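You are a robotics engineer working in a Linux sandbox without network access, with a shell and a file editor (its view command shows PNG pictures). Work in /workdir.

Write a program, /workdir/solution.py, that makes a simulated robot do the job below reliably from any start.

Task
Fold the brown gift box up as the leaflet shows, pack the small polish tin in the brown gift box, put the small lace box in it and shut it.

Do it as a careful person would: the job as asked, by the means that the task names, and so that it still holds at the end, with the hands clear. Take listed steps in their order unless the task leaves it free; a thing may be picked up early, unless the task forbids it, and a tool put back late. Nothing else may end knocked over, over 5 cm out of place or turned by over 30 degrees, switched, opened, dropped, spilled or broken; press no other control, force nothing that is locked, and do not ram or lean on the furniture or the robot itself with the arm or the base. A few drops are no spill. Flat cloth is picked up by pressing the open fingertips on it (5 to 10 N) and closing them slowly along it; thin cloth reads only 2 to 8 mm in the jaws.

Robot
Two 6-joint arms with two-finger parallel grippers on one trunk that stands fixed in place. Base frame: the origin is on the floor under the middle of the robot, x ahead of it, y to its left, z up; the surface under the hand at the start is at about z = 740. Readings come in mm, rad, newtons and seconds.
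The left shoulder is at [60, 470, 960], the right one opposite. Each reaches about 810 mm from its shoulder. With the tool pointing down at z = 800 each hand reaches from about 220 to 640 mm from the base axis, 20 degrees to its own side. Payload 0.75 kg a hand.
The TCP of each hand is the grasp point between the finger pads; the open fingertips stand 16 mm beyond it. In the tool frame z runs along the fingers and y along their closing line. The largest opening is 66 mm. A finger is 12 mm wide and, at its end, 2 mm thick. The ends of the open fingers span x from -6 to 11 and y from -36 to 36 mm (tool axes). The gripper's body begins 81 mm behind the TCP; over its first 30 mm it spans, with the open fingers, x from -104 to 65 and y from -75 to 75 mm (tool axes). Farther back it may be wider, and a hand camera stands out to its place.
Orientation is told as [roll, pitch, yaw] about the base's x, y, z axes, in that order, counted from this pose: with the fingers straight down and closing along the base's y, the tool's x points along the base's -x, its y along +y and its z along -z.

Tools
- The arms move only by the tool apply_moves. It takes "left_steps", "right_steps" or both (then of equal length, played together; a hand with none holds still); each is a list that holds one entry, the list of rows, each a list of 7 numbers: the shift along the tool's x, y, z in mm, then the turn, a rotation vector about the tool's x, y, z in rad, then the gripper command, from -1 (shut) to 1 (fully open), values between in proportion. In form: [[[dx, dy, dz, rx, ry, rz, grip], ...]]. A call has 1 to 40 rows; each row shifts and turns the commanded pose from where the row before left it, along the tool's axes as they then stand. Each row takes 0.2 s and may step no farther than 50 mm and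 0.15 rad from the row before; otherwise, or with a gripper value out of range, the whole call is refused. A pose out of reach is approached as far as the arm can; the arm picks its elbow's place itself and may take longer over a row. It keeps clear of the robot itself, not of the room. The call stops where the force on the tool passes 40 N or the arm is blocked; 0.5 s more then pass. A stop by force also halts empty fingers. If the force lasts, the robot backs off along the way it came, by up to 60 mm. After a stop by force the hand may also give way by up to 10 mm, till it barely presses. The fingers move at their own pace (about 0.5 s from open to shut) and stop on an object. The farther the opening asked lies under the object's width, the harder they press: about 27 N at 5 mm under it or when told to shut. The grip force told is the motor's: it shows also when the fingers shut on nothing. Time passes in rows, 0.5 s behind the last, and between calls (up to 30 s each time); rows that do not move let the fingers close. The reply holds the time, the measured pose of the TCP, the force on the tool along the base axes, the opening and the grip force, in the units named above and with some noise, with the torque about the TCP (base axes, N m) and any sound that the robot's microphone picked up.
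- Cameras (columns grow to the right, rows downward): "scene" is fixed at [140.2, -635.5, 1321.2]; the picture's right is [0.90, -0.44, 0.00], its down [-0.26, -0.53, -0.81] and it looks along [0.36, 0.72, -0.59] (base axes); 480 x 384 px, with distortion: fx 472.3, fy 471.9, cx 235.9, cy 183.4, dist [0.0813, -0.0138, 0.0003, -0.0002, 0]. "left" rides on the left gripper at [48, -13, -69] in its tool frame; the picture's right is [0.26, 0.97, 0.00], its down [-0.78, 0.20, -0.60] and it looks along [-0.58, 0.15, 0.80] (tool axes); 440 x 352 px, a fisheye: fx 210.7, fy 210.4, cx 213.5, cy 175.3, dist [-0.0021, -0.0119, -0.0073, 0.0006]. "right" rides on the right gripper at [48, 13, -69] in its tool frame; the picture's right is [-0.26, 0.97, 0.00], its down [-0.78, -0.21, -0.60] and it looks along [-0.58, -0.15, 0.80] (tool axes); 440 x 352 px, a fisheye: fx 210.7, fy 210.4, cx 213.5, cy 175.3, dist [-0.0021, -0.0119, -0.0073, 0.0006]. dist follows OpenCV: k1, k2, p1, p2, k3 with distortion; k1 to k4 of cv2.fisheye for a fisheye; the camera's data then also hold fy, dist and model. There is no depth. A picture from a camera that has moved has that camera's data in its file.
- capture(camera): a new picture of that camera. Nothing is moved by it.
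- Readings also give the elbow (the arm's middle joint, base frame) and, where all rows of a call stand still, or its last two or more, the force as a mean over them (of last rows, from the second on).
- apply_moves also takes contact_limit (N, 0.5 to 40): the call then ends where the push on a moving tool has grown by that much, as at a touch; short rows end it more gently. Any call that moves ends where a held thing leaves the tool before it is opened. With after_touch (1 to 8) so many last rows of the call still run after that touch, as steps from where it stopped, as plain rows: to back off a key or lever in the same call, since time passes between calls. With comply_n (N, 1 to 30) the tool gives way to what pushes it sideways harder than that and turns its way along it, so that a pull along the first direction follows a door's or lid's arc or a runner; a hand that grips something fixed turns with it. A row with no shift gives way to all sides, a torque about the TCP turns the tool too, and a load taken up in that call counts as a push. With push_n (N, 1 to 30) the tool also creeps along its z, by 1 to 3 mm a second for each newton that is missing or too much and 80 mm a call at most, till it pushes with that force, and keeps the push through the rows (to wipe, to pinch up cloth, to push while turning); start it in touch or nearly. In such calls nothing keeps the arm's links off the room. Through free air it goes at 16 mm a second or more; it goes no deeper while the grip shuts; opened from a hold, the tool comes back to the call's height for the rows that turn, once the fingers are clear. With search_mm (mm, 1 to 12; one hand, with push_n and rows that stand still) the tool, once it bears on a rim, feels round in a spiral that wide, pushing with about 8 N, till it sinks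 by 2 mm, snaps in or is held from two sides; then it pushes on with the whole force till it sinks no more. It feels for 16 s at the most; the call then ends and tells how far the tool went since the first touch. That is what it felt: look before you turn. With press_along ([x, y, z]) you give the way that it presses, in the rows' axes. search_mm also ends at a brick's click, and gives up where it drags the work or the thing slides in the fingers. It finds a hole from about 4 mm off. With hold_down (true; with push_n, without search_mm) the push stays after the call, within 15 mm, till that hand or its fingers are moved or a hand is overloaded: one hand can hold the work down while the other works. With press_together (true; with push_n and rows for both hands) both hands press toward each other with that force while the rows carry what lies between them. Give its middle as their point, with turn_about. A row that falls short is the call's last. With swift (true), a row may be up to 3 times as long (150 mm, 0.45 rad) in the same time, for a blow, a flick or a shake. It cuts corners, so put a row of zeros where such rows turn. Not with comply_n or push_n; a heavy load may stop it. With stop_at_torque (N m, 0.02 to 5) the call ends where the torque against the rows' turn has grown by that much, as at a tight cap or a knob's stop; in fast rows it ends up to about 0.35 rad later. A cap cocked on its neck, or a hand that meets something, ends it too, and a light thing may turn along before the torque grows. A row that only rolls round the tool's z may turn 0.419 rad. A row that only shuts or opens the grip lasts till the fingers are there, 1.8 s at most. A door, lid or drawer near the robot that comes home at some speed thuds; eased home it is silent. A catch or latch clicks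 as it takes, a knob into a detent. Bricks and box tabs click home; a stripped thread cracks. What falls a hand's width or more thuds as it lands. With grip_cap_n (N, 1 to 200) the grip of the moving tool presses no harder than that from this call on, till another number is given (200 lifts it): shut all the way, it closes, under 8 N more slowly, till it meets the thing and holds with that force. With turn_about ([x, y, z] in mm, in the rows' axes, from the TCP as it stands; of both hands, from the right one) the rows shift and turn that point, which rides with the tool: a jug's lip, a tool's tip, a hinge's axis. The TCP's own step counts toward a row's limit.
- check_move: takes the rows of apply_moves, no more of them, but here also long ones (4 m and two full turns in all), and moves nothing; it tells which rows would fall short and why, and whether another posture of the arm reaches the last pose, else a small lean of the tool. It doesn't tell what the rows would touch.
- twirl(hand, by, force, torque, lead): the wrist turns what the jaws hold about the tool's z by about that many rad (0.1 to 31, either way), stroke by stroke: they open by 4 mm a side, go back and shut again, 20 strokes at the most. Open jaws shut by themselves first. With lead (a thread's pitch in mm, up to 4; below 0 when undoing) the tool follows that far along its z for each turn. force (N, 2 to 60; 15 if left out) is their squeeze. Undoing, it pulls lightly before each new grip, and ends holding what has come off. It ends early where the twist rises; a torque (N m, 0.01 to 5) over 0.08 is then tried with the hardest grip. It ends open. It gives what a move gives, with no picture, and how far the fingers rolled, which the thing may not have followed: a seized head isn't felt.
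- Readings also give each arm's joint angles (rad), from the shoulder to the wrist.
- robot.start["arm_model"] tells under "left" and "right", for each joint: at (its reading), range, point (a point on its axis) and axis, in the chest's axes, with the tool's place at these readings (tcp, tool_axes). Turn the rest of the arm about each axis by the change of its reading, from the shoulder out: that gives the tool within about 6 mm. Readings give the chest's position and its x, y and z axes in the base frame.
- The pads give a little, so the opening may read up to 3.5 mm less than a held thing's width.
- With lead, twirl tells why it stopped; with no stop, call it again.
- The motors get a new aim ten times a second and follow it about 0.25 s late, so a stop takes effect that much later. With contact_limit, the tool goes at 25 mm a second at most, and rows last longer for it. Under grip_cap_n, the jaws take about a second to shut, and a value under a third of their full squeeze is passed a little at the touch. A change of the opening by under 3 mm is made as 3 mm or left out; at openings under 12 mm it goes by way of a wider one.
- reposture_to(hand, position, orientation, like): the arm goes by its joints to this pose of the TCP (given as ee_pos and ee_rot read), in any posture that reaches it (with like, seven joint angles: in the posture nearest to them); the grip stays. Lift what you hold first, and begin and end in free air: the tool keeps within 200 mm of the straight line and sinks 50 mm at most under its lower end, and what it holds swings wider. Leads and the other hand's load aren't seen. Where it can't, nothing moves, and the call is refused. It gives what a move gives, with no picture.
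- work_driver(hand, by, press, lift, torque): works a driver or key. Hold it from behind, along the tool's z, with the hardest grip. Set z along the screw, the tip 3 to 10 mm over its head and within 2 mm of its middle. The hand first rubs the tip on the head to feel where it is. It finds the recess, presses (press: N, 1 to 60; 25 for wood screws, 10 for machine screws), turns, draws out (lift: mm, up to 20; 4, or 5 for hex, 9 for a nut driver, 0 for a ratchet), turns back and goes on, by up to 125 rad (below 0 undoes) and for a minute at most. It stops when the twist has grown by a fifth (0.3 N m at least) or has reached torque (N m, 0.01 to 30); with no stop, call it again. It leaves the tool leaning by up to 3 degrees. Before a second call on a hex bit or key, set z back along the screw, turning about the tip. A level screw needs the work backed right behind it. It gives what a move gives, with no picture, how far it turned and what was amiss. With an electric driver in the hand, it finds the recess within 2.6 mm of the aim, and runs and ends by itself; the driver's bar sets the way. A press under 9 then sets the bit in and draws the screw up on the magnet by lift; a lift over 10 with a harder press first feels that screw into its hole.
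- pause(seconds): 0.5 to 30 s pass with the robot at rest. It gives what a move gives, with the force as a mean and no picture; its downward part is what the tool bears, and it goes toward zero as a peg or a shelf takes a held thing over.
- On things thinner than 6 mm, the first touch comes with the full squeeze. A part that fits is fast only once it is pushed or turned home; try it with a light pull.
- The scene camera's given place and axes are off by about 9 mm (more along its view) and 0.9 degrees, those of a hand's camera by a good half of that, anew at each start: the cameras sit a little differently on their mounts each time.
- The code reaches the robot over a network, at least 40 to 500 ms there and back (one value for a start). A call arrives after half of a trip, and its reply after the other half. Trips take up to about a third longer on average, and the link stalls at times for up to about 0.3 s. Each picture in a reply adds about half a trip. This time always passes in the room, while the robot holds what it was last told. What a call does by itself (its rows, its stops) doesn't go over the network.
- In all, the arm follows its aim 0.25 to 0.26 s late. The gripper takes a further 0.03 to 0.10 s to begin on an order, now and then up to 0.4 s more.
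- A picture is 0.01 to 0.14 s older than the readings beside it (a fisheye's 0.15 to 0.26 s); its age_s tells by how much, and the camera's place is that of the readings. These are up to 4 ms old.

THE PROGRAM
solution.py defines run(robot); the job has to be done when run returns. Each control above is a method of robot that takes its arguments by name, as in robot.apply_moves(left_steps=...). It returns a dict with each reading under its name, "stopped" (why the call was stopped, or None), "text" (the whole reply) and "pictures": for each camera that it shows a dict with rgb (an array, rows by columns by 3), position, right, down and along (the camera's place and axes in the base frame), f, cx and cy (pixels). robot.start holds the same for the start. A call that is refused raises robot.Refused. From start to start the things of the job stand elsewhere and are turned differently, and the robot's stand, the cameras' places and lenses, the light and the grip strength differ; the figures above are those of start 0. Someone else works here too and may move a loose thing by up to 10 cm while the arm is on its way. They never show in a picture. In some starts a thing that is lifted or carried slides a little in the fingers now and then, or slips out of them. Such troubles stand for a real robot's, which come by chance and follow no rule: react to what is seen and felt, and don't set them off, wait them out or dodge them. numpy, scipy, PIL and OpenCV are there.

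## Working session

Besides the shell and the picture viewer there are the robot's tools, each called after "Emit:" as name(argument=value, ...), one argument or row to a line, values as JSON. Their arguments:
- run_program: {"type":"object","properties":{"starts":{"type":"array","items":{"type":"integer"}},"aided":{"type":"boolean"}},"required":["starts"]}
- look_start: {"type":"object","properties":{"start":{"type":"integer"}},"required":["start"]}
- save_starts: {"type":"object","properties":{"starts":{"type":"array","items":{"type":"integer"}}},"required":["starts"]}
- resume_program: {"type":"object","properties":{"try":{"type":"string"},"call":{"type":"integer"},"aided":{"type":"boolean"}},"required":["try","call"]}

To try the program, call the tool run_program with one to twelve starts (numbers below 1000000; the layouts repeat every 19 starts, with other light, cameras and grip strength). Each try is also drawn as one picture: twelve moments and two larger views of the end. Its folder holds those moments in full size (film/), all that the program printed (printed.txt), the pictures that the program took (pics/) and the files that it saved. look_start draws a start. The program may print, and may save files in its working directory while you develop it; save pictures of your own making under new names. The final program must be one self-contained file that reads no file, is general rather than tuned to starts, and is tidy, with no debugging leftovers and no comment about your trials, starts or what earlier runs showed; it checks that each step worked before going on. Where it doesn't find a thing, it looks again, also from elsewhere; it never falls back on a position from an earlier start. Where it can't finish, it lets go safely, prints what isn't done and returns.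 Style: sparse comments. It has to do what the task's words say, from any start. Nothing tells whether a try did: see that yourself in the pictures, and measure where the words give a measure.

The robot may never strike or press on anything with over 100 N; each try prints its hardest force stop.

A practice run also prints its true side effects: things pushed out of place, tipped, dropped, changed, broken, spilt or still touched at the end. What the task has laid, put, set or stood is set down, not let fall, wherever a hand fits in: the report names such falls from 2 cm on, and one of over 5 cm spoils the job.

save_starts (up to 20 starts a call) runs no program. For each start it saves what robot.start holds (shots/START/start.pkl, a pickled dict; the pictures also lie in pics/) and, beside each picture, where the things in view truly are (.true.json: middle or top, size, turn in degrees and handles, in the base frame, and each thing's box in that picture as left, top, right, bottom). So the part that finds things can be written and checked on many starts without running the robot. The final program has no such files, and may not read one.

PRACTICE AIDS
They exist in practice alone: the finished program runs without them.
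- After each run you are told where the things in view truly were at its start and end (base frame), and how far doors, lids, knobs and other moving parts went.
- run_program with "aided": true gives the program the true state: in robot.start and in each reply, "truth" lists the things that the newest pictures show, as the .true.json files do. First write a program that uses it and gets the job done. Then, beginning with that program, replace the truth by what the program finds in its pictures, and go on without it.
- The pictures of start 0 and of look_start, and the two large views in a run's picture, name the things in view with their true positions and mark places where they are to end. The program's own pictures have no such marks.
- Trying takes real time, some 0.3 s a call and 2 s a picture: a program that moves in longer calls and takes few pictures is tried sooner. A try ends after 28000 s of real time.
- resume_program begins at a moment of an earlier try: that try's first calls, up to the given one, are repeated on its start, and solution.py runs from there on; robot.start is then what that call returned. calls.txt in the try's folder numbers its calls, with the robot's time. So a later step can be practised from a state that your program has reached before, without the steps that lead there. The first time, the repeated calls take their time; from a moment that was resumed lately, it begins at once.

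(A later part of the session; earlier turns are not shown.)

```bash
cd /workdir && cat src/b_arm.py src/c_move.py
```

```text
TIP = np.array([3., 0, 16])
WIDE = 66.
UPPER, FORE, HAND = np.array([60., 0, 300]), 300., 200.
FLANGE = turn(1, -np.pi / 2) @ DOWN
STIFFNESS = np.array([130, 275, 230, 30, 37, 15.])
PLATFORM = block((-300, -700, 600), (183, 700, 843))

# Balls that cover a hand: x, y, z, radius, share of the half opening in y, and slack where it has to come close.
BALLS = np.array(
    [(x, s * y, z, r, s, slack) for s in (1, -1) for x, y, z, r, slack in (
        (3, 2, 10, 4, 22), (-2, 5, -1, 6, 12), (8, 5, -1, 6, 12), (-6, 8.5, -15, 8, 6), (10, 8.5, -15, 8, 6),
        (-10, 14, -35, 11, 0), (13, 14, -35, 11, 0), (-17, 17, -56, 12, 0), (19, 17, -56, 12, 0))]
    + [(0, y, -84, 20, 0, 0) for y in (-57, -28, 0, 28, 57)]
    + [(48, 13, -76, 16, 0, 0), (48, -13, -76, 16, 0, 0), (28, 0, -100, 20, 0, 0), (-78, 0, -100, 31, 0, 0),
       (-45, 0, -108, 22, 0, 0), (0, 0, -122, 38, 0, 0), (0, 0, -165, 32, 0, 0), (0, 0, -200, 36, 0, 0)], float)
FOREARM = np.array([.2, .4, .6])
RADII = np.r_[BALLS[:, 3], 32 + 0 * FOREARM]
SLACK = np.r_[BALLS[:, 5], 0 * FOREARM]


class Arm:
    """One arm's kinematics, and commands that make up for its soft, sticking joints."""

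    def __init__(self, start, hand):
        self.hand = hand
        model = start['arm_model'][hand]
        self.shoulder = np.array(model['point'][1]) + [0, 0, round(start['chest position'][2], -1)]
        self.limits = np.delete(np.array(model['range']), 2, 0)
        self.offset = np.zeros(6)
        self.lag = np.array([[-2.5, 5.5, 0, -3, -3, -2], [2.5, 47.5, 11, 2, 5, 2]]) / 1000
        self.sense = np.zeros(6, int)
        self.read(start)
        self.width = WIDE
        self.settle()

    def read(self, reply):
        R = Rotation.from_euler('xyz', reply[self.hand + '_ee_rot']).as_matrix() @ DOWN
        self.q = self.solve(reply[self.hand + '_ee_pos'] + R @ TIP, R)[0]
        self.opening = reply[self.hand + '_opening']

    def settle(self):
        """The command is the measured pose again, as after a stop."""
        self.wanted, self.sent, self.force = self.q.copy(), self.pose(self.q), np.zeros(3)

    def links(self, q):
        waist = turn(2, -q[0])
        elbow = self.shoulder + waist @ turn(1, q[1]) @ UPPER
        fore = waist @ turn(1, q[1] + q[2] - np.pi / 2)
        wrist = elbow + FORE * fore[:, 0]
        rolled = fore @ turn(0, -q[3])
        R = rolled @ turn(1, q[4]) @ turn(0, -q[5]) @ FLANGE
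        axes = np.array([-UP, waist[:, 1], waist[:, 1], -fore[:, 0], rolled[:, 1], -R[:, 2]])
        return wrist + R @ (TIP + HAND * UP), R, axes, np.array([self.shoulder] * 2 + [elbow] + [wrist] * 3)

    def pose(self, q):
        return self.links(q)[:2]

    def tip(self):
        return self.pose(self.q + self.offset)

    def goal(self):
        return self.pose(self.wanted + self.offset)

    def solve(self, p, R):
        """Joint angles for the middle of the fingertips, the reach to spare, the elbow and the wrist."""
        wrist = p - R @ (TIP + HAND * UP)
        d = wrist - self.shoulder
        r, z, upper = np.hypot(d[..., 0], d[..., 1]), d[..., 2], norm(UPPER)
        span = np.hypot(r, z)
        a = np.arctan2(r, z) - np.arccos(np.clip((upper ** 2 + span ** 2 - FORE ** 2) / (2 * upper * span), -1, 1))
        b = np.arctan2(r - upper * np.sin(a), z - upper * np.cos(a))
        heading = np.arctan2(d[..., 1], d[..., 0])
        M = np.swapaxes(turn(2, heading) @ turn(1, b - np.pi / 2), -1, -2) @ R @ FLANGE.T
        lift = a - np.arctan2(UPPER[0], UPPER[2])
        q = np.stack([-heading, lift, b - lift, -np.arctan2(M[..., 1, 0], -M[..., 2, 0]),
                      np.arccos(np.clip(M[..., 0, 0], -1, 1)), -np.arctan2(M[..., 0, 1], M[..., 0, 2])], -1)
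        room = np.minimum(q - self.offset - self.limits[:, 0], self.limits[:, 1] - q + self.offset).min(-1)
        spare = np.minimum(np.minimum(600 - span, (room - .03) * 300), (q[..., 4] - .3) * 300)
        elbow = self.shoulder + upper * np.stack([np.sin(a) * np.cos(heading), np.sin(a) * np.sin(heading), np.cos(a)], -1)
        return q, spare, elbow, wrist

    def balls(self, p, R, width):
        local = BALLS[:, :3] - TIP + np.asarray(width, float)[..., None, None] / 2 * BALLS[:, 4:5] * [0, 1, 0]
        _, _, elbow, wrist = self.solve(p, R)
        fore = wrist[..., None, :] + (elbow - wrist)[..., None, :] * FOREARM[:, None]
        return np.concatenate([p[..., None, :] + local @ np.swapaxes(R, -1, -2), fore], -2)

    def trailing(self, q):
        p, R, axes, at = self.links(q)
        masses = ((.8, (at[1] + at[2]) / 2), (.9, (at[2] + at[3]) / 2), (.9, p - 146 * R[:, 2]))
        load = sum(m * axes[1] @ np.cross(c - at[1], -9.81e-3 * UP) for m, c in masses)
        lag = self.lag[self.sense, np.arange(6)]
        lag[1] += (load - 8.7) * (.0015, .0043)[self.sense[1]]
        return lag

    def row(self, q, width, force):
        p, _, axes, at = self.links(q + self.offset)
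        give = np.cross(axes, p - at) / 1000 / STIFFNESS[:, None]
        load, more = give @ force, give @ (force - self.force)
        step = q - self.wanted + .3 * more * (load * more > 0)
        self.sense = np.where(abs(step) > 2e-4, step < 0, self.sense).astype(int)
        self.wanted, self.width, self.force = q, width, force
        command = np.clip(q - self.trailing(q) + load, self.limits[:, 0] + .004, self.limits[:, 1] - .004)
        (p0, R0), (p1, R1) = self.sent, self.pose(command)
        shift, spin = R0.T @ (p1 - R1 @ TIP - p0) + TIP, to_vec(R0.T @ R1)
        share = min(1, 48 / (norm(shift) + 1e-9), .145 / (norm(spin) + 1e-9))
        R1 = R0 @ from_vec(spin * share)
        self.sent = p0 + R0 @ (shift * share - TIP) + R1 @ TIP, R1
        return [*map(float, shift * share), *map(float, spin * share), float(np.clip(2 * width / WIDE - 1, -1, 1))]

    def learn(self):
        error = self.wanted - self.q
        short = (error < 0) == self.sense
        self.lag[self.sense, np.arange(6)] -= np.clip(error, -.02, .02) * np.where(short, .8, .7)
        return np.where(short | (abs(error) < .0015), self.wanted, self.q)


SIZES = {'tin': np.array([26, 26, 9.5]), 'lace box': np.array([37.5, 21, 9])}


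def to(p=None, R=None, width=None, force=None):
    """A waypoint of the fingertips' middle; what is left out stays as it is."""
    return p, R, width, force


def hover(p, R):
    return p + 50 * UP - 50 * R[..., 2]


def clearance(centres, blocks, balls=None, slack=SLACK):
    low = [middle[2] + abs(R[2]) @ half < TABLE + 9 for R, middle, half in blocks]
    d = np.minimum(distance_to(itertools.compress(blocks, low), centres), centres[..., 2] - TABLE) + slack
    d = np.minimum(d, distance_to([b for b, flat in zip(blocks, low) if not flat], centres))
    if balls is not None:
        points = balls.reshape(-1, 3).astype(np.float32)
        radii = np.resize(RADII, len(points)).astype(np.float32)
        flat = centres.reshape(-1, 3).astype(np.float32)
        near = [np.sqrt(np.maximum((c * c).sum(1)[:, None] - 2 * c @ points.T + (points * points).sum(1), 0)) - radii
                for c in np.array_split(flat, 1 + len(flat) // 4000)]
        d = np.minimum(d, np.concatenate([n.min(1) for n in near]).reshape(d.shape) - 4)
    return (d - RADII).min(-1)


class Mover:
    def __init__(self, robot):
        self.robot = robot
        self.arm = {h: Arm(robot.start, h) for h in HANDS}
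        self.leaflet, self.clutter, self.things, self.rims = [], [], {}, []
        self.margin, self.clicks = 55, 0

    def fixtures(self, without=None):
        things = [(S, place + SIZES[k] * UP, SIZES[k]) for k, (place, S) in self.things.items() if k != without]
        return [PLATFORM, *self.leaflet, *self.clutter, *things]

    def heard(self, reply):
        for arm in self.arm.values():
            arm.read(reply)
        self.clicks += reply['text'].count('click')
        return reply

    def send(self, ways, persist=0, **options):
        """Plays each hand's list of joint angles, opening and push.

        A finger that parts from the card may be taken for a loss: persist tells how often to go on then."""
        for first in range(0, max(map(len, ways.values())), 40):
            steps = {h + '_steps': [[self.arm[h].row(*d) for d in way[first:first + 40]]] for h, way in ways.items()}
            reply = self.heard(self.robot.apply_moves(**steps, **options))
            if reply['stopped'] or 'out of reach' in reply['text']:
                for h in HANDS if reply['stopped'] else ways:
                    self.arm[h].settle()
                row = re.search(r'row (\d+).*held thing', reply['stopped'] or '')
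                if not (row and persist):
                    raise Trouble(reply['stopped'] or 'the arm fell short')
                self.note('persist', row[1])  # dev
                rest = {h: way[first + int(row[1]) - 1:] for h, way in ways.items()}
                for h, way in rest.items():
                    self.arm[h].wanted, _, self.arm[h].force = way[0]
                return self.send(rest, persist - 1, **options)

    def grip(self, hand, width, rows=3, **options):
        self.move({hand: to(width=width)}, 40, rest=rows - 1, **options)

    def move(self, paths, step=20., rest=0, exact=False, **options):
        """Straight lines through each hand's waypoints; step is the length of a row."""
        paths = {h: w if isinstance(w, list) else [w] for h, w in paths.items()}
        now = {h: (*self.arm[h].goal(), self.arm[h].width, self.arm[h].force) for h in paths}
        dense = {h: [] for h in paths}
        for i in range(max(map(len, paths.values()))):
            then = {h: [a if b is None else np.array(b, float) for a, b in zip(now[h], w[min(i, len(w) - 1)])]
                    for h, w in paths.items()}
            n = int(np.ceil(max(max(norm(then[h][0] - now[h][0]) / step, norm(then[h][3] - now[h][3]) / 4, 1e-3,
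                                    norm(to_vec(now[h][1].T @ then[h][1])) / min(.1, step / 100),
                                    abs(then[h][2] - now[h][2]) / (2 * step)) for h in paths)))
            for h in paths:
                (p0, R0, w0, f0), (p1, R1, w1, f1) = now[h], then[h]
                spin = to_vec(R0.T @ R1)
                for t in np.arange(1, n + 1) / n:
                    q, spare = self.arm[h].solve(p0 + (p1 - p0) * t, R0 @ from_vec(spin * t))[:2]
                    if spare < -8:
                        raise Trouble(f'out of the {h} arm\'s reach')
                    dense[h].append((q - self.arm[h].offset, w0 + (w1 - w0) * t, f0 + (f1 - f0) * t))
            now = then
        self.send({h: way + way[-1:] * rest for h, way in dense.items()}, **options)
        if exact:
            self.trim(paths)

    def trim(self, hands):
        """In free air: takes out what the tips are off."""
        for _ in range(2):
            rows = {}
            for h in hands:
                arm = self.arm[h]
                if norm(arm.tip()[0] - arm.goal()[0]) > 1.2:
                    q, arm.wanted = arm.wanted, arm.learn()
                    rows[h] = [(q, arm.width, arm.force)]
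            if rows:
                self.send(rows)

    def pause(self, seconds):
        self.heard(self.robot.pause(seconds=seconds))

    def balls_of(self, hand):
        arm = self.arm[hand]
        return arm.balls(*arm.goal(), arm.width)

    def choose(self, hand, ways, Rs, width, liking, blocks, balls=None, without=None, jump=2.7):
        """Of the ways (each with its tool axes), the one with most reach and room to spare."""
        arm = self.arm[hand]
        Rs = Rs[:, None] if Rs.ndim == 3 else Rs
        width = np.broadcast_to(width, ways.shape[:2])
        q, spare = arm.solve(ways, Rs)[:2]
        spare = np.where((abs(np.diff(q, axis=1)) < jump).all((1, 2)), spare.min(1), -1)
        cost = liking + 3 * np.exp(-np.maximum(spare, 0) / 12)
        order = [i for i in np.argsort(cost) if spare[i] > 0 and cost[i] < np.inf]
        best, least = None, np.inf
        for first in range(0, len(order), 100):
            some = np.array(order[first:first + 100])
            if cost[some[0]] >= least:
                break
            room = clearance(arm.balls(ways[some], Rs[some], width[some]), blocks + self.fixtures(without), balls).min(1)
            total = np.where(room > 0, cost[some] + 4 * np.exp(-np.maximum(room, 0) / 7), np.inf)
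            if total.min() < least:
                best, least = some[total.argmin()], total.min()
        if best is None:
            raise Blocked(f'no clear pose for the {hand} hand')
        return best, least

    def travel(self, hand, p, R, width, blocks, rest=0, ask=True):
        """By the joints from one pose in free air to another, over the top if need be."""
        arm = self.arm[hand]
        ends = [arm.goal(), (p, R)]
        other, best = self.balls_of(OTHER[hand]), None
        for lift, back in ((0, 0), (40, 0), (80, 20), (40, 80), (140, 50), (100, 150), (200, 150), (40, 220)):
            between = [(a + lift * UP + back * unit((arm.shoulder - a) * [1, 1, 0]), A) for a, A in ends]
            solved = [arm.solve(*pose) for pose in [ends[0], *between, ends[1]]]
            if min(s[1] for s in solved[1:]) < -8:
                continue
            way = [solved[0][0]]
            for (a, *_), (b, *_) in zip(solved, solved[1:]):
                n = int(np.ceil(max(abs(b - a)[:3].max() / .06, abs(b - a)[3:].sum() / .13)))
                way += [a + (b - a) * (i + 1) / n for i in range(n)]
            poses = [np.array(x) for x in zip(*map(arm.pose, way))]
            room = clearance(arm.balls(*poses, max(width, arm.width)), blocks + self.fixtures(), other, 0)
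            want = np.minimum(self.margin, np.minimum(room[0] + 4 * np.arange(len(way)), room[-1] + 4 * np.arange(len(way))[::-1]))
            risk = (want - room).max()
            if room.min() > min(-6, room[0] - 2) and (best is None or risk < best[0] - 3):
                best = risk, way
                if risk < 1:
                    break
        if best is None:
            if not (ask and self.arm[OTHER[hand]].goal()[0][2] > TABLE + 190 and self.stand_by(OTHER[hand], blocks)):
                raise Blocked(f'no clear way for the {hand} hand')
            return self.travel(hand, p, R, width, blocks, rest, False)
        self.send({hand: [(q - arm.offset, width, np.zeros(3)) for q in best[1][1:] + best[1][-1:] * max(rest, len(best[1]) < 2)]})

    def stand_by(self, hand, blocks):
        """A hand that is idle high above the table goes over to its own side."""
        arm = self.arm[hand]
        if arm.goal()[0][2] > TABLE + 115:
            self.travel(hand, arm.shoulder * [1, .8, 1] + [290, 0, 60], aim(0, 10), arm.width, blocks, ask=False)
            return True

    def rise(self, *hands):
        paths = {}
        for hand in hands:
            p, R = self.arm[hand].goal()
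            paths[hand] = [to(force=np.zeros(3)), to(p + 50 * UP), to(hover(p, R))]
        self.move(paths, 12)

    def retreat(self, first, wedged=None):
        """After a move that went wrong: lets go and draws the hands out, upward unless wedged under a panel."""
        for hand in (first, OTHER[first]):
            arm = self.arm[hand]
            for _ in range(3):
                with contextlib.suppress(Trouble):
                    if arm.opening > 1.5:
                        self.grip(hand, min(WIDE, arm.opening + 12), 4, grip_cap_n=200)
                    p, R = arm.goal()
                    back = -50 * R[:, 2] * (hand == wedged)
                    way = p + np.array([back, back + max(0, TABLE + 130 - p[2]) * UP])
                    if arm.solve(way, R)[1].min() > -5:
                        self.move({hand: [to(w, force=np.zeros(3)) for w in way]}, 8)
                    else:
                        self.send({hand: [(arm.wanted - [0, .02 * k, 0, 0, 0, 0], arm.width, np.zeros(3)) for k in range(12)]})
                    break
        for hand in HANDS:
            self.anchor(hand)

    def anchor(self, hand):
        """Ties the command to a known pose again; the hand is in free air."""
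        arm = self.arm[hand]
        arm.wanted = arm.q.copy()
        p, R = arm.sent = arm.pose(arm.q - arm.trailing(arm.q))
        angles = Rotation.from_matrix(R @ DOWN).as_euler('xyz')
        with contextlib.suppress(self.robot.Refused):
            self.heard(self.robot.reposture_to(hand=hand, position=list(map(float, p - R @ TIP)), orientation=list(map(float, angles))))
```

```bash
cd /workdir && cat src/a_geom.py src/e_fold.py
```

```text
"""Folds the gift box, packs the tin and the lace box, and shuts it. Lengths in mm, forces in N."""
import contextlib
import itertools
import re

import cv2
import numpy as np
from scipy.spatial.transform import Rotation

rad, deg, norm = np.radians, np.degrees, np.linalg.norm
HANDS = ('left', 'right')
OTHER = {'left': 'right', 'right': 'left'}
UP = np.array([0., 0, 1])
DOWN = np.diag([-1., 1, -1])
TABLE = 740.


class Trouble(Exception):
    """A step can't be done as things stand."""


class Blocked(Trouble):
    """No pose or way was found; nothing has moved."""


def turn(axis, angle):
    angle = np.asarray(angle, float)
    i, j = (axis + 1) % 3, (axis + 2) % 3
    R = np.zeros(angle.shape + (3, 3))
    R[..., axis, axis] = 1
    R[..., i, i] = R[..., j, j] = np.cos(angle)
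    R[..., j, i] = np.sin(angle)
    R[..., i, j] = -np.sin(angle)
    return R


def from_vec(v):
    return cv2.Rodrigues(np.array(v, float))[0]


def to_vec(R):
    return Rotation.from_matrix(R).as_rotvec()


def unit(v):
    return np.asarray(v, float) / norm(v)


def wrap(a):
    return (a + np.pi) % (2 * np.pi) - np.pi


def grid(*axes):
    return np.array(list(itertools.product(*axes)), float)


def aim(azimuth, tilt, lean=0., spin=0.):
    """Tool axes for fingers tilted toward an azimuth and leaning across it, in degrees."""
    return turn(2, rad(azimuth)) @ turn(1, -rad(tilt)) @ turn(0, rad(lean)) @ DOWN @ turn(2, rad(spin))


def block(low, high, R=np.eye(3), origin=(0, 0, 0)):
    low, high = np.array(low, float), np.array(high, float)
    return R, R @ (low + high) / 2 + origin, (high - low) / 2


def distance_to(blocks, points):
    d = np.full(points.shape[:-1], 999.)
    for R, middle, half in blocks:
        e = np.abs((points - middle) @ R) - half
        d = np.minimum(d, norm(np.maximum(e, 0), axis=-1) + np.minimum(e.max(-1), 0))
    return d


# The blank as it lies flat: front wall toward -y, lid toward +y.
CARD = 2.8
LID_CREASE = 114.4


def mirrored(half):
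    return half + [(-x, y) for x, y in half[::-1]]


def make_panels():
    """name: (parent, a point of the crease, outward azimuth, outline)"""
    panels = {
        'base': (None, (0, 0), 90, mirrored([(86.6, -66.6), (86.6, 66.6)])),
        'front wall': ('base', (0, -66.6), -90, mirrored([(86.6, -66.6), (86.6, -114.7)])),
        'wall top': ('front wall', (0, -114.7), -90, mirrored([(83, -114.7), (83, -121.3)])),
        'inner wall': ('wall top', (0, -121.3), -90, mirrored([(82.5, -121.3), (80, -167)])),
        'back wall': ('base', (0, 66.6), 90, mirrored([(86.6, 66.6), (86.6, LID_CREASE)])),
        'lid': ('back wall', (0, LID_CREASE), 90, mirrored([(82.1, LID_CREASE), (82.1, 237.3)])),
        'lid flap': ('lid', (0, 237.3), 90, mirrored([(77, 237.3), (66, 277)]))}
    for name, s in (('right', 1), ('left', -1)):
        def flip(points):
            return [(s * x, y) for x, y in points]
        side = name + ' side'
        panels[side] = ('base', (s * 86.6, 0), 90 - 90 * s, flip([(86.6, -63), (134.3, -63), (134.3, 63), (86.6, 63)]))
        panels[name + ' front ear'] = (side, (s * 111, -63), -90, flip(
            [(89.5, -63), (89.5, -123), (123, -123), (132.5, -105), (132.5, -63)]))
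        panels[name + ' back ear'] = (side, (s * 111, 63), 90, flip(
            [(89.5, 63), (89.5, 118), (122, 118), (132.5, 99.5), (132.5, 63)]))
        panels[name + ' lid wing'] = ('lid', (s * 82.1, 189), 90 - 90 * s, flip(
            [(82.1, 119), (88, 121), (100, 129), (111, 142), (121.5, 164), (121.5, 215), (82.1, 229.5)]))
    return {k: (parent, np.array([*at, 0.]), turn(2, rad(out - 90)), np.c_[np.array(line, float), np.zeros(len(line))])
            for k, (parent, at, out, line) in panels.items()}


PANELS = make_panels()
CREASES = [k for k in PANELS if k != 'base']


def length_of(name):
    _, at, axes, line = PANELS[name]
    return ((line - at) @ axes[:, 1]).max()


class Box:
    """Place on the table, rock about the lid's crease, and the creases' angles in degrees."""

    def __init__(self, x, y, yaw):
        self.v = dict(x=x, y=y, yaw=yaw, z=0., rock=0., roll=0., **{k: 0. for k in CREASES})

    def __getitem__(self, key):
        return self.v[key]

    def but(self, changes):
        box = Box(0, 0, 0)
        box.v = {**self.v, **changes}
        return box

    def axes(self):
        return turn(2, rad(self['yaw']))

    def at(self, point):
        """A point given in the frame of the blank lying flat, z from the table."""
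        return np.asarray(point, float) @ self.axes().T + [self['x'], self['y'], TABLE]

    def frames(self):
        R = self.axes() @ turn(0, -rad(self['rock'])) @ turn(1, rad(self['roll']))
        frames = {'base': (R, self.at([0, LID_CREASE, CARD / 2 + self['z']]) - R[:, 1] * LID_CREASE)}
        for name in CREASES:
            parent, at, axes, _ = PANELS[name]
            Rp, tp = frames[parent]
            R = Rp @ axes @ turn(0, rad(self[name])) @ axes.T
            frames[name] = R, tp + Rp @ at - R @ at
        return frames

    def on(self, name, point):
        R, t = self.frames()[name]
        return np.asarray(point, float) @ R.T + t

    def blocks(self, without=()):
        return [block(PANELS[k][3].min(0) - UP * CARD / 2, PANELS[k][3].max(0) + UP * CARD / 2, R, t)
                for k, (R, t) in self.frames().items() if k not in without]


PRESS = 12.
STANCES = grid(range(-180, 180, 20), (5, 15, 25, 35, 45), range(-180, 180, 45))
SHUT_HEIGHT = 50.
PUSHED_EDGES = {0: (-134, 49), 90: (0, -167), 180: (134, 49), 270: (0, 277)}
ROLLED = {'front wall': 90, 'wall top': 90, 'inner wall': 90}


def family(name):
    """A panel with all that hang on it."""
    return [name] + [k for child in CREASES if PANELS[child][0] == name for k in family(child)]


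def standoff(Rs, outward, normal, up):
    """How far a pad's tip stays from a face that the finger's last millimetres touch; outward is from its mate."""
    corners = np.array([(x, y, -u) for u in (0, up) for x in (-5 - .35 * u, 5 + .3 * u) for y in (.09 * u, 2 + .43 * u)])
    n = np.einsum('...ji,...j->...i', Rs, normal)
    n[..., 1] *= np.sign(np.einsum('...j,...j', Rs[..., 1], outward))
    return CARD / 2 - (n @ corners.T).min(-1)


def against(way, force, share=1.):
    """Waypoints for the hand that holds the box down: it leans against the other's pushes."""
    return [to(force=-force * UP - share * push * [1, 1, 0]) for *_, push in way]


class Folder(Seer):
    def crease_frame(self, name):
        """Axes along the crease, outward and up, and its middle on the table."""
        _, at, axes, _ = PANELS[name]
        return self.box.axes() @ axes, self.box.at(at)

    def swung(self, name, angles):
        """A panel and all that hang on it, as blocks, at other angles."""
        return self.box.but(angles).blocks(set(PANELS) - set(family(name)))

    def plan_press(self, hand, spots, blocks, balls, height=CARD, order=.05, edge=8):
        """Where and how the shut fingers can press the card at one of the spots, given on the flat blank."""
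        spots = self.box.at([(x, y, height) for x, y in spots])
        spots = spots[inside(self.rims, spots) > edge]
        Rs = aim(STANCES[:, 0], STANCES[:, 1], 0, STANCES[:, 2])
        liking = np.tile(STANCES[:, 1] / 60, len(spots)) + np.repeat(np.arange(len(spots)) * order, len(Rs))
        low = 5 * abs(Rs[:, 2, 0]) + 2 * abs(Rs[:, 2, 1])
        p = (spots[:, None] + low[:, None] * UP).reshape(-1, 3)
        Rs = np.tile(Rs, (len(spots), 1, 1))
        i, cost = self.choose(hand, np.stack([p, p + 50 * UP, hover(p, Rs)], 1), Rs, 0., liking, blocks, balls)
        return p[i], Rs[i], cost

    def press(self, hand, p, R, force=PRESS, slow=14, exact=False):
        self.travel(hand, hover(p, R), R, 0., self.box.blocks())
        self.move({hand: [to(p + 50 * UP), to(p + slow * UP)]}, 15, exact=exact)
        self.move({hand: [to(p), to(force=-force * UP)]}, 5, rest=1)

    def scoops(self, name, tilts, places):
        """Tool axes with one pad facing the crease, and that finger's tip from the tips' middle at full width."""
        axes, _ = self.crease_frame(name)
        c = grid((0,), tilts, range(-48, 49, 8), (-90, 90), places)
        Rs = axes @ aim(c[:, 0] - 90, c[:, 1], c[:, 2], c[:, 3])
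        finger = Rs[:, :, 1] * np.sign(Rs[:, :, 1] @ axes[:, 1])[:, None]
        return c, Rs, finger

    @staticmethod
    def under(length, angle, tilt):
        """Where the tip is, outward and up from the crease, with the panel on it at this angle."""
        t, ramp = rad(angle), rad(85 - tilt)
        slope = np.maximum(t, ramp)
        depth = np.interp(angle, (40, 100), (20, 11))
        out = length * np.cos(t) - depth * np.cos(slope) + CARD / 2 * np.sin(t)
        return out, np.maximum(2, length * np.sin(t) - depth * np.sin(slope) + CARD / 2 * (1 - np.cos(t)))

    def flat_under(self, name):
        """The box as it stands while the panel's parent is pressed to the table."""
        if PANELS[name][0] == 'lid':
            return self.box.but({'rock': max(self.box['lid'] - 6, 0), 'lid': max(self.box['lid'] - 6, 0)})
        return self.box.but({'rock': 0})

    def plan_crease(self, hand, name, top, dwell):
        """The folding hand's tool axes and path, and the holding hand's poses."""
        parent, at, local, _ = PANELS[name]
        rocking = parent == 'base' and self.box[name] < 18 and self.box['rock'] < 3
        raised, flat = self.flat_under('lid flap') if rocking else self.box, self.flat_under(name)
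        length = 101 if name == 'front wall' else length_of(name)
        axes, origin = self.crease_frame(name)
        places = (0, -30, 30, -50 * np.sign(local[1, 0])) if 'side' in name else (0, -15, 10) if 'wing' in name else (0, -25, 25)
        c, Rs, finger = self.scoops(name, (30, 36, 42, 48), places)
        drop = 5 * abs(Rs[:, 2, 0])

        def middle(out, up, width=WIDE):
            return origin + np.stack([c[:, 4], out + 0 * drop, up + drop], -1) @ axes.T - finger * width / 2

        edge = raised.on(name, at + np.c_[c[:, 4], c[:, 4] * 0 + length, c[:, 4] * 0] @ local.T)
        edge = (edge - origin) @ axes
        gap = -finger[:, 2] * WIDE
        entry = np.maximum(edge[:, 2] - np.minimum(gap * .6, 20), 2)
        inward = (edge[:, 2] - entry - 3) * np.tan(rad(c[:, 1] + 5))
        outside = middle(edge[:, 1] + 14, entry)
        way = np.stack([hover(outside, Rs), outside + 50 * UP, outside, middle(edge[:, 1] - inward, entry)], 1)
        angles = np.linspace(25, top, int(top / 10))
        widths = np.interp(angles, (70, 130), (WIDE, 24))
        arc = np.stack([middle(*self.under(length, t, c[:, 1]), w) for t, w in zip(angles, widths)], 1)
        liking = ((c[:, 1] - 44) / 9) ** 2 + abs(c[:, 2]) / 60 + np.maximum(0, 22 - edge[:, 2]) / 6 + 9 * (gap < 19)
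        blocks = flat.blocks(family(name)) + raised.blocks(family(name) + ['base', parent])
        i, cost = self.choose(hand, np.concatenate([way, arc[:, ::-3]], 1), Rs, np.r_[[WIDE] * 4, widths[::-3]], liking, blocks)

        swept = self.arm[hand].balls(arc[i, ::-2], Rs[i], widths[::-2])
        blocks = flat.blocks([parent]) + [b for t in (60, 100, 140, top) if t <= top for b in self.swung(name, {**flat.v, name: t})]
        spots = [(at + local @ (a, -d, 0))[:2] for d in (47, 67, 87, 107) for a in (0, 30, -30, 52, -52)]
        spots = [(x, y) for x, y in spots if parent == 'base' or abs(x) < 60 and 150 < y < 205]
        *hold, more = self.plan_press(OTHER[hand], spots, blocks, swept, **({} if parent == 'base' else dict(order=.15, edge=50)))
        rocker = None
        if rocking:
            spots = [(x, y) for y in (165, 145, 190) for x in (0, 35, -35, 65, -65)]
            rocker = self.plan_press(OTHER[hand], spots, raised.blocks(['lid']), self.arm[hand].balls(way[i], Rs[i], WIDE))[:2]
        return dict(name=name, top=top, dwell=dwell, R=Rs[i], way=way[i], arc=list(zip(arc[i], widths, angles)),
                    hold=hold, rocker=rocker, wedged=hand, cost=cost + more)

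    def crease(self, hand, plan):
        """Gets a finger under the panel and folds it over while the other hand holds its parent down."""
        other, name, rocker, lid = OTHER[hand], plan['name'], plan['rocker'], self.box['lid']
        if rocker:
            # Pressing the raised lid flat tips the base up, which lets the finger in.
            self.press(other, *rocker, 4, 40)
            self.box = self.flat_under('lid flap')
            self.glance(hand, loose={'rock': (0, 24), 'lid': (0, 24)})
            if self.box['rock'] < 4:
                raise Trouble('the base does not tip up')
            plan = self.plan_crease(hand, name, plan['top'], plan['dwell'])
        way = plan['way']
        self.travel(hand, way[0], plan['R'], WIDE, self.box.blocks())
        self.move({hand: [to(way[1]), to(way[2])]}, 12, exact=True)
        self.move({hand: to(way[3])}, 6)
        if rocker:
            self.rise(other)
            self.box = self.box.but({'rock': 0, 'lid': lid})
        hold = PRESS if PANELS[name][0] == 'base' else 16
        self.press(other, *plan['hold'], hold, 35)
        self.note('held')  # dev
        axes, begin, moved = self.crease_frame(name)[0], self.box[name], 0
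        if 'wing' in name:
            self.box = self.flat_under(name).but({name: max(begin, 20)})
            moved = self.drift(hand, PANELS[name][1], {'rock': (4, 20), 'lid': (4, 20)})
        ahead = [to(p + moved, None, w, np.interp(t, (115, 150), (2, 5)) * axes @ [0, -np.sin(rad(t)), np.cos(rad(t))])
                 for p, w, t in plan['arc'] if t > begin - 10]
        for k in range(0, len(ahead), 3):
            self.move({hand: ahead[k:k + 3], other: against(ahead[k:k + 3], hold, .6)}, 7)
        self.note('top')  # dev
        if plan['dwell']:
            self.pause(plan['dwell'])
        stays = max(.55 * plan['top'] - 4, begin)
        back = [to(p + moved, None, w, np.zeros(3)) for p, w, t in plan['arc'] if t > stays - 30][::-1]
        self.move({hand: back + [to(back[-1][0] + 6 * axes[:, 1])], other: to(force=-hold * UP)}, 9)
        self.rise(hand)
        self.rise(other)

    def plan_lift(self, hand, place):
        """One pad bears on the far edge of the lid's flap and carries it up by friction."""
        axes, origin = self.crease_frame('lid')
        c, Rs, finger = self.scoops('lid', (12, 18), (place,))
        drop = 5 * abs(Rs[:, 2, 0])
        reach = length_of('lid') + length_of('lid flap')

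        def middle(radius, t):
            at = np.stack([c[:, 4], radius * np.cos(t) + 0 * drop, radius * np.sin(t) + drop], -1)
            return origin + at @ axes.T - finger * WIDE / 2

        angles = rad(np.r_[self.box['lid'] * (self.box['lid'] > 3) + np.array([0, 5]), 20, 30, 40, 48, 55])
        outside = middle(reach + 9, angles[0])
        ways = np.stack([hover(outside, Rs), outside + 15 * UP, outside] + [middle(reach - .5, t) for t in angles]
                        + [middle(reach + 30, angles[-1])], 1)
        liking = abs(c[:, 1] - 12) / 60 + abs(c[:, 2]) / 15 + abs(c[:, 4]) / 100
< truncated lines 327-455 >
...84][::-1]
        self.move({hand: back + [to(width=24)]}, 10, rest=2)
        self.rise(hand)
        self.rise(OTHER[hand])

    def plan_roll(self, hand, place):
        """The inner finger carries the inner wall over and down, till both pinch the double wall."""
        axes = self.box.axes()
        inward = axes[:, 1]
        c = grid((24, 16), range(-48, 49, 8), (-90, 90), (place,))
        wall, bent = self.box['front wall'], np.clip(self.box['wall top'] + self.box['inner wall'], 4, 100)
        knots = np.array([(wall - 14, bent), (86, bent), (86, 80), (90, 130), (90, 156)] if bent < 40 else
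                         [(wall - 10, bent - 10), (min(wall + 15, 86), min(bent + 25, 130)), (88, 135), (90, 156)], float)
        stages = np.concatenate([np.linspace(a, b, int(norm(b - a) / 14) + 1, False) for a, b in zip(knots, knots[1:])] + [knots[-1:]])
        ways, Rs, widths, pushes = [], [], [], []
        for wall, over in stages:
            box = self.box.but({'front wall': wall, 'wall top': over * .6, 'inner wall': over * .4})
            R, t = box.frames()['inner wall']
            tool = axes @ aim(90, (c[:, 0] + 4) * np.interp(over, (100, 160), (1, 0)) - 4, c[:, 1], c[:, 2])
            finger = tool[:, :, 1] * np.sign(tool[:, :, 1] @ inward)[:, None]
            tip = R @ [0, -121.3 - np.interp(over, (110, 160), (36, 38)), 0] + t + c[:, 3:] * axes[:, 0]
            tip -= R[:, 2] * standoff(tool, finger, -R[:, 2], 10)[:, None]
            behind = (tip - box.on('front wall', [0, -114.7, -CARD / 2])) @ inward + np.interp(over, (60, 100, 150), (25, 14, 8))
            widths.append(np.clip(behind / (finger @ inward), 30, WIDE))
            ways.append(tip - finger * widths[-1][:, None] / 2)
            Rs.append(tool)
            pushes.append(R[:, 2] * np.interp(over, (5, 15, 40, 100, 150), (1, 4, 4, 2, 3)))
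        ways = np.stack([ways[0] + 50 * UP - 30 * inward, ways[0] + 20 * pushes[0] / -norm(pushes[0])] + ways, 1)
        Rs, widths = np.stack(Rs[:1] * 2 + Rs, 1), np.stack(widths[:1] * 2 + widths, 1)
        liking = (24 - c[:, 0]) / 8 + (c[:, 1] / 28) ** 2
        blocks = self.box.blocks(family('front wall') + ['left front ear', 'right front ear'])
        i, cost = self.choose(hand, ways, Rs, widths, liking, blocks)
        swept = self.arm[hand].balls(ways[i, ::2], Rs[i, ::2], widths[i, ::2])
        spots = [(x, y) for x in (place * .6, 0, -place * .6) for y in (25, 40, 10)] + [(0, 54)]
        blocks = self.box.blocks(['base']) + [b for over in (10, 35, 60, 90) for b in self.swung(
            'front wall', {'front wall': 92, 'wall top': over * .8, 'inner wall': over * .2})]
        *hold, more = self.plan_press(OTHER[hand], spots, blocks, swept)
        more += self.plan_seat(OTHER[hand], swept[-1])[2]
        way = [to(*w) for w in zip(ways[i], Rs[i], widths[i], [np.zeros(3)] * 2 + pushes)]
        return dict(way=way, down=2 + np.argmax(stages[:, 1] > 100), hold=hold, cost=cost + more,
                    sprung={'front wall': 50, 'wall top': 55, 'inner wall': 25})

    def plan_seat(self, hand, balls):
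        """A press on the wall's top, with the fingertips lying across it."""
        box = self.box.but({**ROLLED, 'wall top': 70, 'inner wall': 110})
        c = grid((0, 180, 30, 150), (10, 20, 30, 38), (0, 10, -10), (90, -90, 60, -60, 120, -120), (50, -50, 62, -62, 72, -72))
        Rs = box.axes() @ aim(*c[:, :4].T)
        p = box.at(np.c_[c[:, 4], 0 * c[:, 4] - 61, 53 + 5 * abs(Rs[:, 2, 0])])
        liking = c[:, 1] / 40 + abs(c[:, 2]) / 15 + abs(Rs[:, :, 0] @ box.axes()[:, 0]) * 1.5 + (c[:, 0] % 180 > 0)
        liking[inside(self.rims, p) < 15] = np.inf
        blocks = box.blocks(family('front wall') + ['left front ear', 'right front ear'])
        i, cost = self.choose(hand, np.stack([p, p + 50 * UP, hover(p, Rs)], 1), Rs, 0., liking, blocks, balls)
        return p[i], Rs[i], cost

    def roll(self, hand, plan):
        """Rolls the inner wall over the ears and presses its tabs into the floor."""
        other, arm, way = OTHER[hand], self.arm[hand], plan['way']
        self.press(other, *plan['hold'], force=20)
        self.travel(hand, *way[0][:3], self.box.blocks())
        self.move({hand: way[1]}, 12, exact=True)
        over, down = way[2:plan['down']], way[plan['down']:]
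        self.move({hand: over, other: against(over, 20)}, 5, persist=2)
        self.note('over')  # dev
        self.move({hand: down, other: against(down, 20)}, 2.5, persist=3)
        self.note('down')  # dev
        if arm.tip()[0][2] - arm.goal()[0][2] > 20:
            raise Trouble('the inner wall does not go over')
        clicks = self.clicks
        self.pinch_wall(hand)
        self.rise(other)
        p, R = arm.tip()
        inward = R[:, 1] * np.sign(R[:, 1] @ self.box.axes()[:, 1])
        centre = p + inward * 63.3 - self.box.axes()[:, 0] * (self.box.axes()[:, 0] @ (p - self.box.at([0, 0, 0])))
        self.box = self.box.but({'x': centre[0], 'y': centre[1], 'yaw': deg(np.arctan2(-inward[0], inward[1])) % 360, **ROLLED})
        self.press(other, *self.plan_seat(other, self.balls_of(hand))[:2], 12, exact=True)
        for force in (18, 21, 21):
            self.grip(hand, 0, 5, grip_cap_n=3)
            self.move({other: to(force=-force * UP)}, 5, rest=3)
            self.note('seat', arm.opening)  # dev
            if self.clicks > clicks:
                break
            self.move({other: to(force=-6 * UP)}, 5)
            self.grip(hand, 0, 5, grip_cap_n=200)
        self.grip(hand, 30, 4, grip_cap_n=200)
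        self.note('seated')  # dev
        self.rise(other)
        self.home(other)
        self.rise(hand)

    def pinch_wall(self, hand):
        """The tabs drag on the floor, so the jaws go low and rock, which lifts the inner wall."""
        arm, along = self.arm[hand], self.box.axes()[:, 0]
        p, R = arm.goal()

        def rocked(angle, width=None, force=None):
            return {hand: to(p, from_vec(along * rad(angle)) @ R, width, force)}

        self.move({hand: to(force=-5 * UP), OTHER[hand]: to(force=-20 * UP)}, persist=2)
        for attempt in range(4):
            self.grip(hand, 0, 5, persist=2)
            self.note('pinched', arm.opening)  # dev
            for angle in (4, 8, 12, 16):
                if arm.opening > 10.5:
                    self.move(rocked(angle, force=np.zeros(3)), 2, rest=1, persist=2)
            self.note('rocked', arm.opening)  # dev
            if arm.opening > 11:
                self.pause(5)
                self.note('waited', arm.opening)  # dev
            if arm.opening < 11:
                break
            p = p - 2 * UP * (attempt < 2)
            self.grip(hand, 28, 2, persist=2)
            self.move(rocked(-3, force=-4 * UP), 3, persist=2)
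            self.bear_down(hand, 2)
            self.note('lowered', arm.opening)  # dev
        self.move(rocked(4, force=np.zeros(3)), 3, persist=2)
        self.note('level', arm.opening)  # dev
        if not 4 < arm.opening < 12:
            raise Trouble('the double wall is not between the fingers')

    def tipped(self, wall, lid):
        """The box tipped backward, with these angles in its creases and the lid flat on the table."""
        box = self.box.but({'rock': wall + lid, 'back wall': wall, 'lid': lid})
        x, y, z = self.box.at([0, LID_CREASE, CARD / 2]) - box.on('lid', [0, LID_CREASE, 0])
        return box.but({'x': box['x'] + x, 'y': box['y'] + y, 'z': box['z'] + z})

    def plan_back(self, hand, side):
        """The jaws take a side wall and tip the whole box backward, while the lid is held down."""
        c = grid((44, 36, 28), (0, 8, -8), (0, 180), (-22, -8))
        stages = [(wall, 0) for wall in np.linspace(0, 84, 11)] + [(50, 34), (48, 14)]
        boxes = [self.tipped(*stage) for stage in stages]
        spots = np.c_[side * 86.6 + 0 * c[:, 3], c[:, 3], 27 + 0 * c[:, 3]]
        ways = np.stack([box.on('base', spots) for box in boxes], 1)
        ways = np.concatenate([ways[:, :1] + [75 * UP, 32 * UP], ways], 1)
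        Rs = np.stack([box.frames()['base'][0] @ aim(90, *c[:, :3].T) for box in boxes[:1] * 2 + boxes], 1)
        widths = [36] * 2 + [0] * len(boxes)
        i, cost = self.choose(hand, ways, Rs, widths, (44 - c[:, 0]) / 20 + abs(c[:, 1]) / 8 + (c[:, 3] + 22) / 30, [], jump=1)
        blocks = [b for box in boxes[::5] for b in box.blocks(['back wall', 'lid'])]
        spots = [(-side * x, y) for y in (160, 190) for x in (0, 20, 35)]
        *hold, more = self.plan_press(OTHER[hand], spots, blocks, self.arm[hand].balls(ways[i, 2::2], Rs[i, 2::2], 0.), edge=35)
        pushes = [self.box.axes() @ [0, min(wall / 6, 4.5), -wall / 13] for wall, _ in stages[:-2]]
        return dict(way=[to(*w, 0 * UP) for w in zip(ways[i], Rs[i], widths)], pushes=pushes, boxes=boxes, hold=hold, cost=cost + more)

    def raise_back(self, hand, plan):
        other, way, arc, boxes = OTHER[hand], plan['way'], plan['way'][2:], plan['boxes']
        flat = int(self.box['back wall'] / 8.4 + .5)
        self.travel(hand, *way[0][:3], self.box.blocks())
        self.move({hand: [way[1], to(arc[0][0])]}, 10)
        self.grip(hand, 0)
        self.move({hand: arc[:flat + 1]}, 8)
        self.box = boxes[flat]
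        self.press(other, *plan['hold'], 18, 35)
        self.note('held', self.arm[hand].opening)  # dev
        ahead = [(*waypoint[:3], push) for waypoint, push in zip(arc, plan['pushes'])][flat:]
        self.move({hand: ahead, other: against(ahead, 18, .6)}, 7)
        self.note('top')  # dev
        self.pause(8)
        self.move({hand: arc[-2], other: to(force=-18 * UP)}, 6)
        self.note('lid')  # dev
        self.pause(6)
        self.move({hand: arc[-1]}, 8)
        self.box = boxes[-1]
        self.rise(other)
        self.home(other)
        self.note('free')  # dev
        self.box = boxes[0]
        self.move({hand: arc[6::-1]}, 8)
        self.grip(hand, 30)
        self.move({hand: way[1::-1]}, 8)

    def closing(self, slope, flap=None):
        """The box while its lid, at this angle from the table, is being shut."""
        wall = np.interp(slope, (self.box['back wall'] + self.box['lid'], 130), (self.box['back wall'], 90))
        return self.box.but({'rock': 0, 'back wall': wall, 'lid': slope - wall, 'lid flap': flap or self.box['lid flap']})

    def plan_shut(self, hand):
        """One hand lies astride the lid's crease; the other is a stop, and then tucks the flap in."""
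        axes = self.box.axes()
        begin = self.box['back wall'] + self.box['lid'] - 10
        slopes = np.r_[np.linspace(begin, 151, 8), 157, 163, 170]
        c = grid((0,), range(-24, 25, 8), (90, -90))
        ways, Rs, widths = [], [], []
        for slope in slopes:
            box = self.closing(slope)
            upper = box.on('lid', [0, LID_CREASE + 57, -CARD / 2 - 1.5])
            lower = self.closing(max(slope, 153)).on('back wall', [0, 102, -CARD / 2 - 2])
            across = axes.T @ (self.closing(max(slope, 153)).on('lid', [0, LID_CREASE + 57, -CARD / 2 - 1.5]) - lower)
            tool = axes @ aim(-90, np.interp(slope, (80, 153), (22, 0)) + deg(np.arctan2(across[2], -across[1])), c[:, 1], c[:, 2])
            finger = tool[:, :, 1] * np.sign(tool[:, 2:, 1])
            widths.append(norm(across) - np.interp(slope, (35, 70), (26, 0)))
            ways.append(upper - finger * widths[-1] / 2 - tool[:, :, 2] * 5 * abs(np.sin(rad(c[:, 1:2]))))
            Rs.append(tool)
        ways = np.stack([ways[0] + 40 * UP + 50 * axes[:, 1]] + ways, 1)
        Rs, widths = np.stack(Rs[:1] + Rs, 1), widths[:1] + widths
        i, cost = self.choose(hand, ways, Rs, widths, abs(c[:, 1]) / 12, self.box.blocks(family('back wall') + ['base']))
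        swept = self.arm[hand].balls(ways[i, -4:], Rs[i, -4:], widths[-4:])

        tucks = [(147, t, 31) for t in np.linspace(self.box['lid flap'] - 25, 118, 5)] + [(154, 118, 29), (161, 116, 22), (168, 105, 13)]
        tuck = [self.closing(slope, flap).on('lid flap', [0, 237.3 + lever, -CARD / 2 - 3.5]) for slope, flap, lever in tucks]
        stop = self.box.at([(0, -110, 100), (0, -86, 24), (0, -74, 24), (0, -100, 40), (0, -115, 130)])
        way = np.r_[stop, tuck, self.box.at([(0, -85, 85), (0, -70, 102), (0, -36, 92), (0, -36, SHUT_HEIGHT + 3)])]
        s = grid((90,), (36, 44, 52), range(-16, 17, 8), (0, 180))
        tools = axes @ aim(*s.T)
        liking = abs(s[:, 2]) / 10 + abs(s[:, 1] - 48) / 15
        k, more = self.choose(OTHER[hand], np.tile(way, (len(s), 1, 1)), tools, 30., liking, [], swept)
        return dict(way=[to(*w) for w in zip(ways[i], Rs[i], widths)], front=[to(p, tools[k], 30.) for p in way],
                    wedged=OTHER[hand], cost=cost + more)

    def shut(self, hand, plan):
        other, way, front = OTHER[hand], plan['way'], plan['front']
        self.travel(other, *front[0][:3], self.box.blocks())
        self.move({other: front[1:3]}, 8)
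        self.travel(hand, *way[0][:3], self.box.blocks())
        self.move({hand: way[1]}, 10, exact=True)
        self.move({hand: way[2:6]}, 6)
        self.move({hand: way[6:9]}, 6, rest=1)
        self.note('half')  # dev
        self.move({other: front[3:6]}, 10, exact=True)
        ahead = self.box.axes()[:, 1]
        for waypoint, push in zip(front[6:10], (.5, 2, 3, 3.5)):
            self.move({other: waypoint[:3] + (push * ahead,), hand: to(force=-.7 * push * ahead)}, 4, rest=1)
        self.note('tucked')  # dev
        for a, b in zip(way[9:], front[10:13]):
            self.move({hand: a[:3] + (-2.5 * ahead - 3 * UP,), other: b}, 4, rest=1)
            self.note('down')  # dev
        if not self.bear_down(hand, 4):
            raise Trouble('the lid does not go down')
        self.move({other: front[13][:3] + (np.zeros(3),), hand: to(force=self.arm[hand].force * UP)}, 6)
        self.note('out')  # dev
        self.move({other: front[14:16]}, 8)
        self.move({other: front[16]}, 3, rest=2)
        self.note('front')  # dev
        self.bear_down(other, 2)
        self.rise(hand)
        self.rise(other)

    def bear_down(self, hand, within):
        """Presses harder, step by step, till the hand has come down to its goal."""
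        arm = self.arm[hand]
        for _ in range(4):
            if arm.tip()[0][2] - arm.goal()[0][2] < within:
                return True
            self.move({hand: to(force=arm.force - 2.5 * UP)}, rest=2)
            self.note('bear')  # dev
        return arm.tip()[0][2] - arm.goal()[0][2] < 2 * within

    def plan_latch(self, hand):
        """A press on the front of a lid that is tucked in but stands ajar."""
        p, R, cost = self.plan_press(hand, [(0, -36)], self.box.blocks(['lid']), self.balls_of(OTHER[hand]), SHUT_HEIGHT)
        return dict(p=p, R=R, cost=cost)

    def latch(self, hand, plan):
        self.press(hand, plan['p'], plan['R'], 0, 45)
        self.bear_down(hand, 2)
        self.rise(hand)
```

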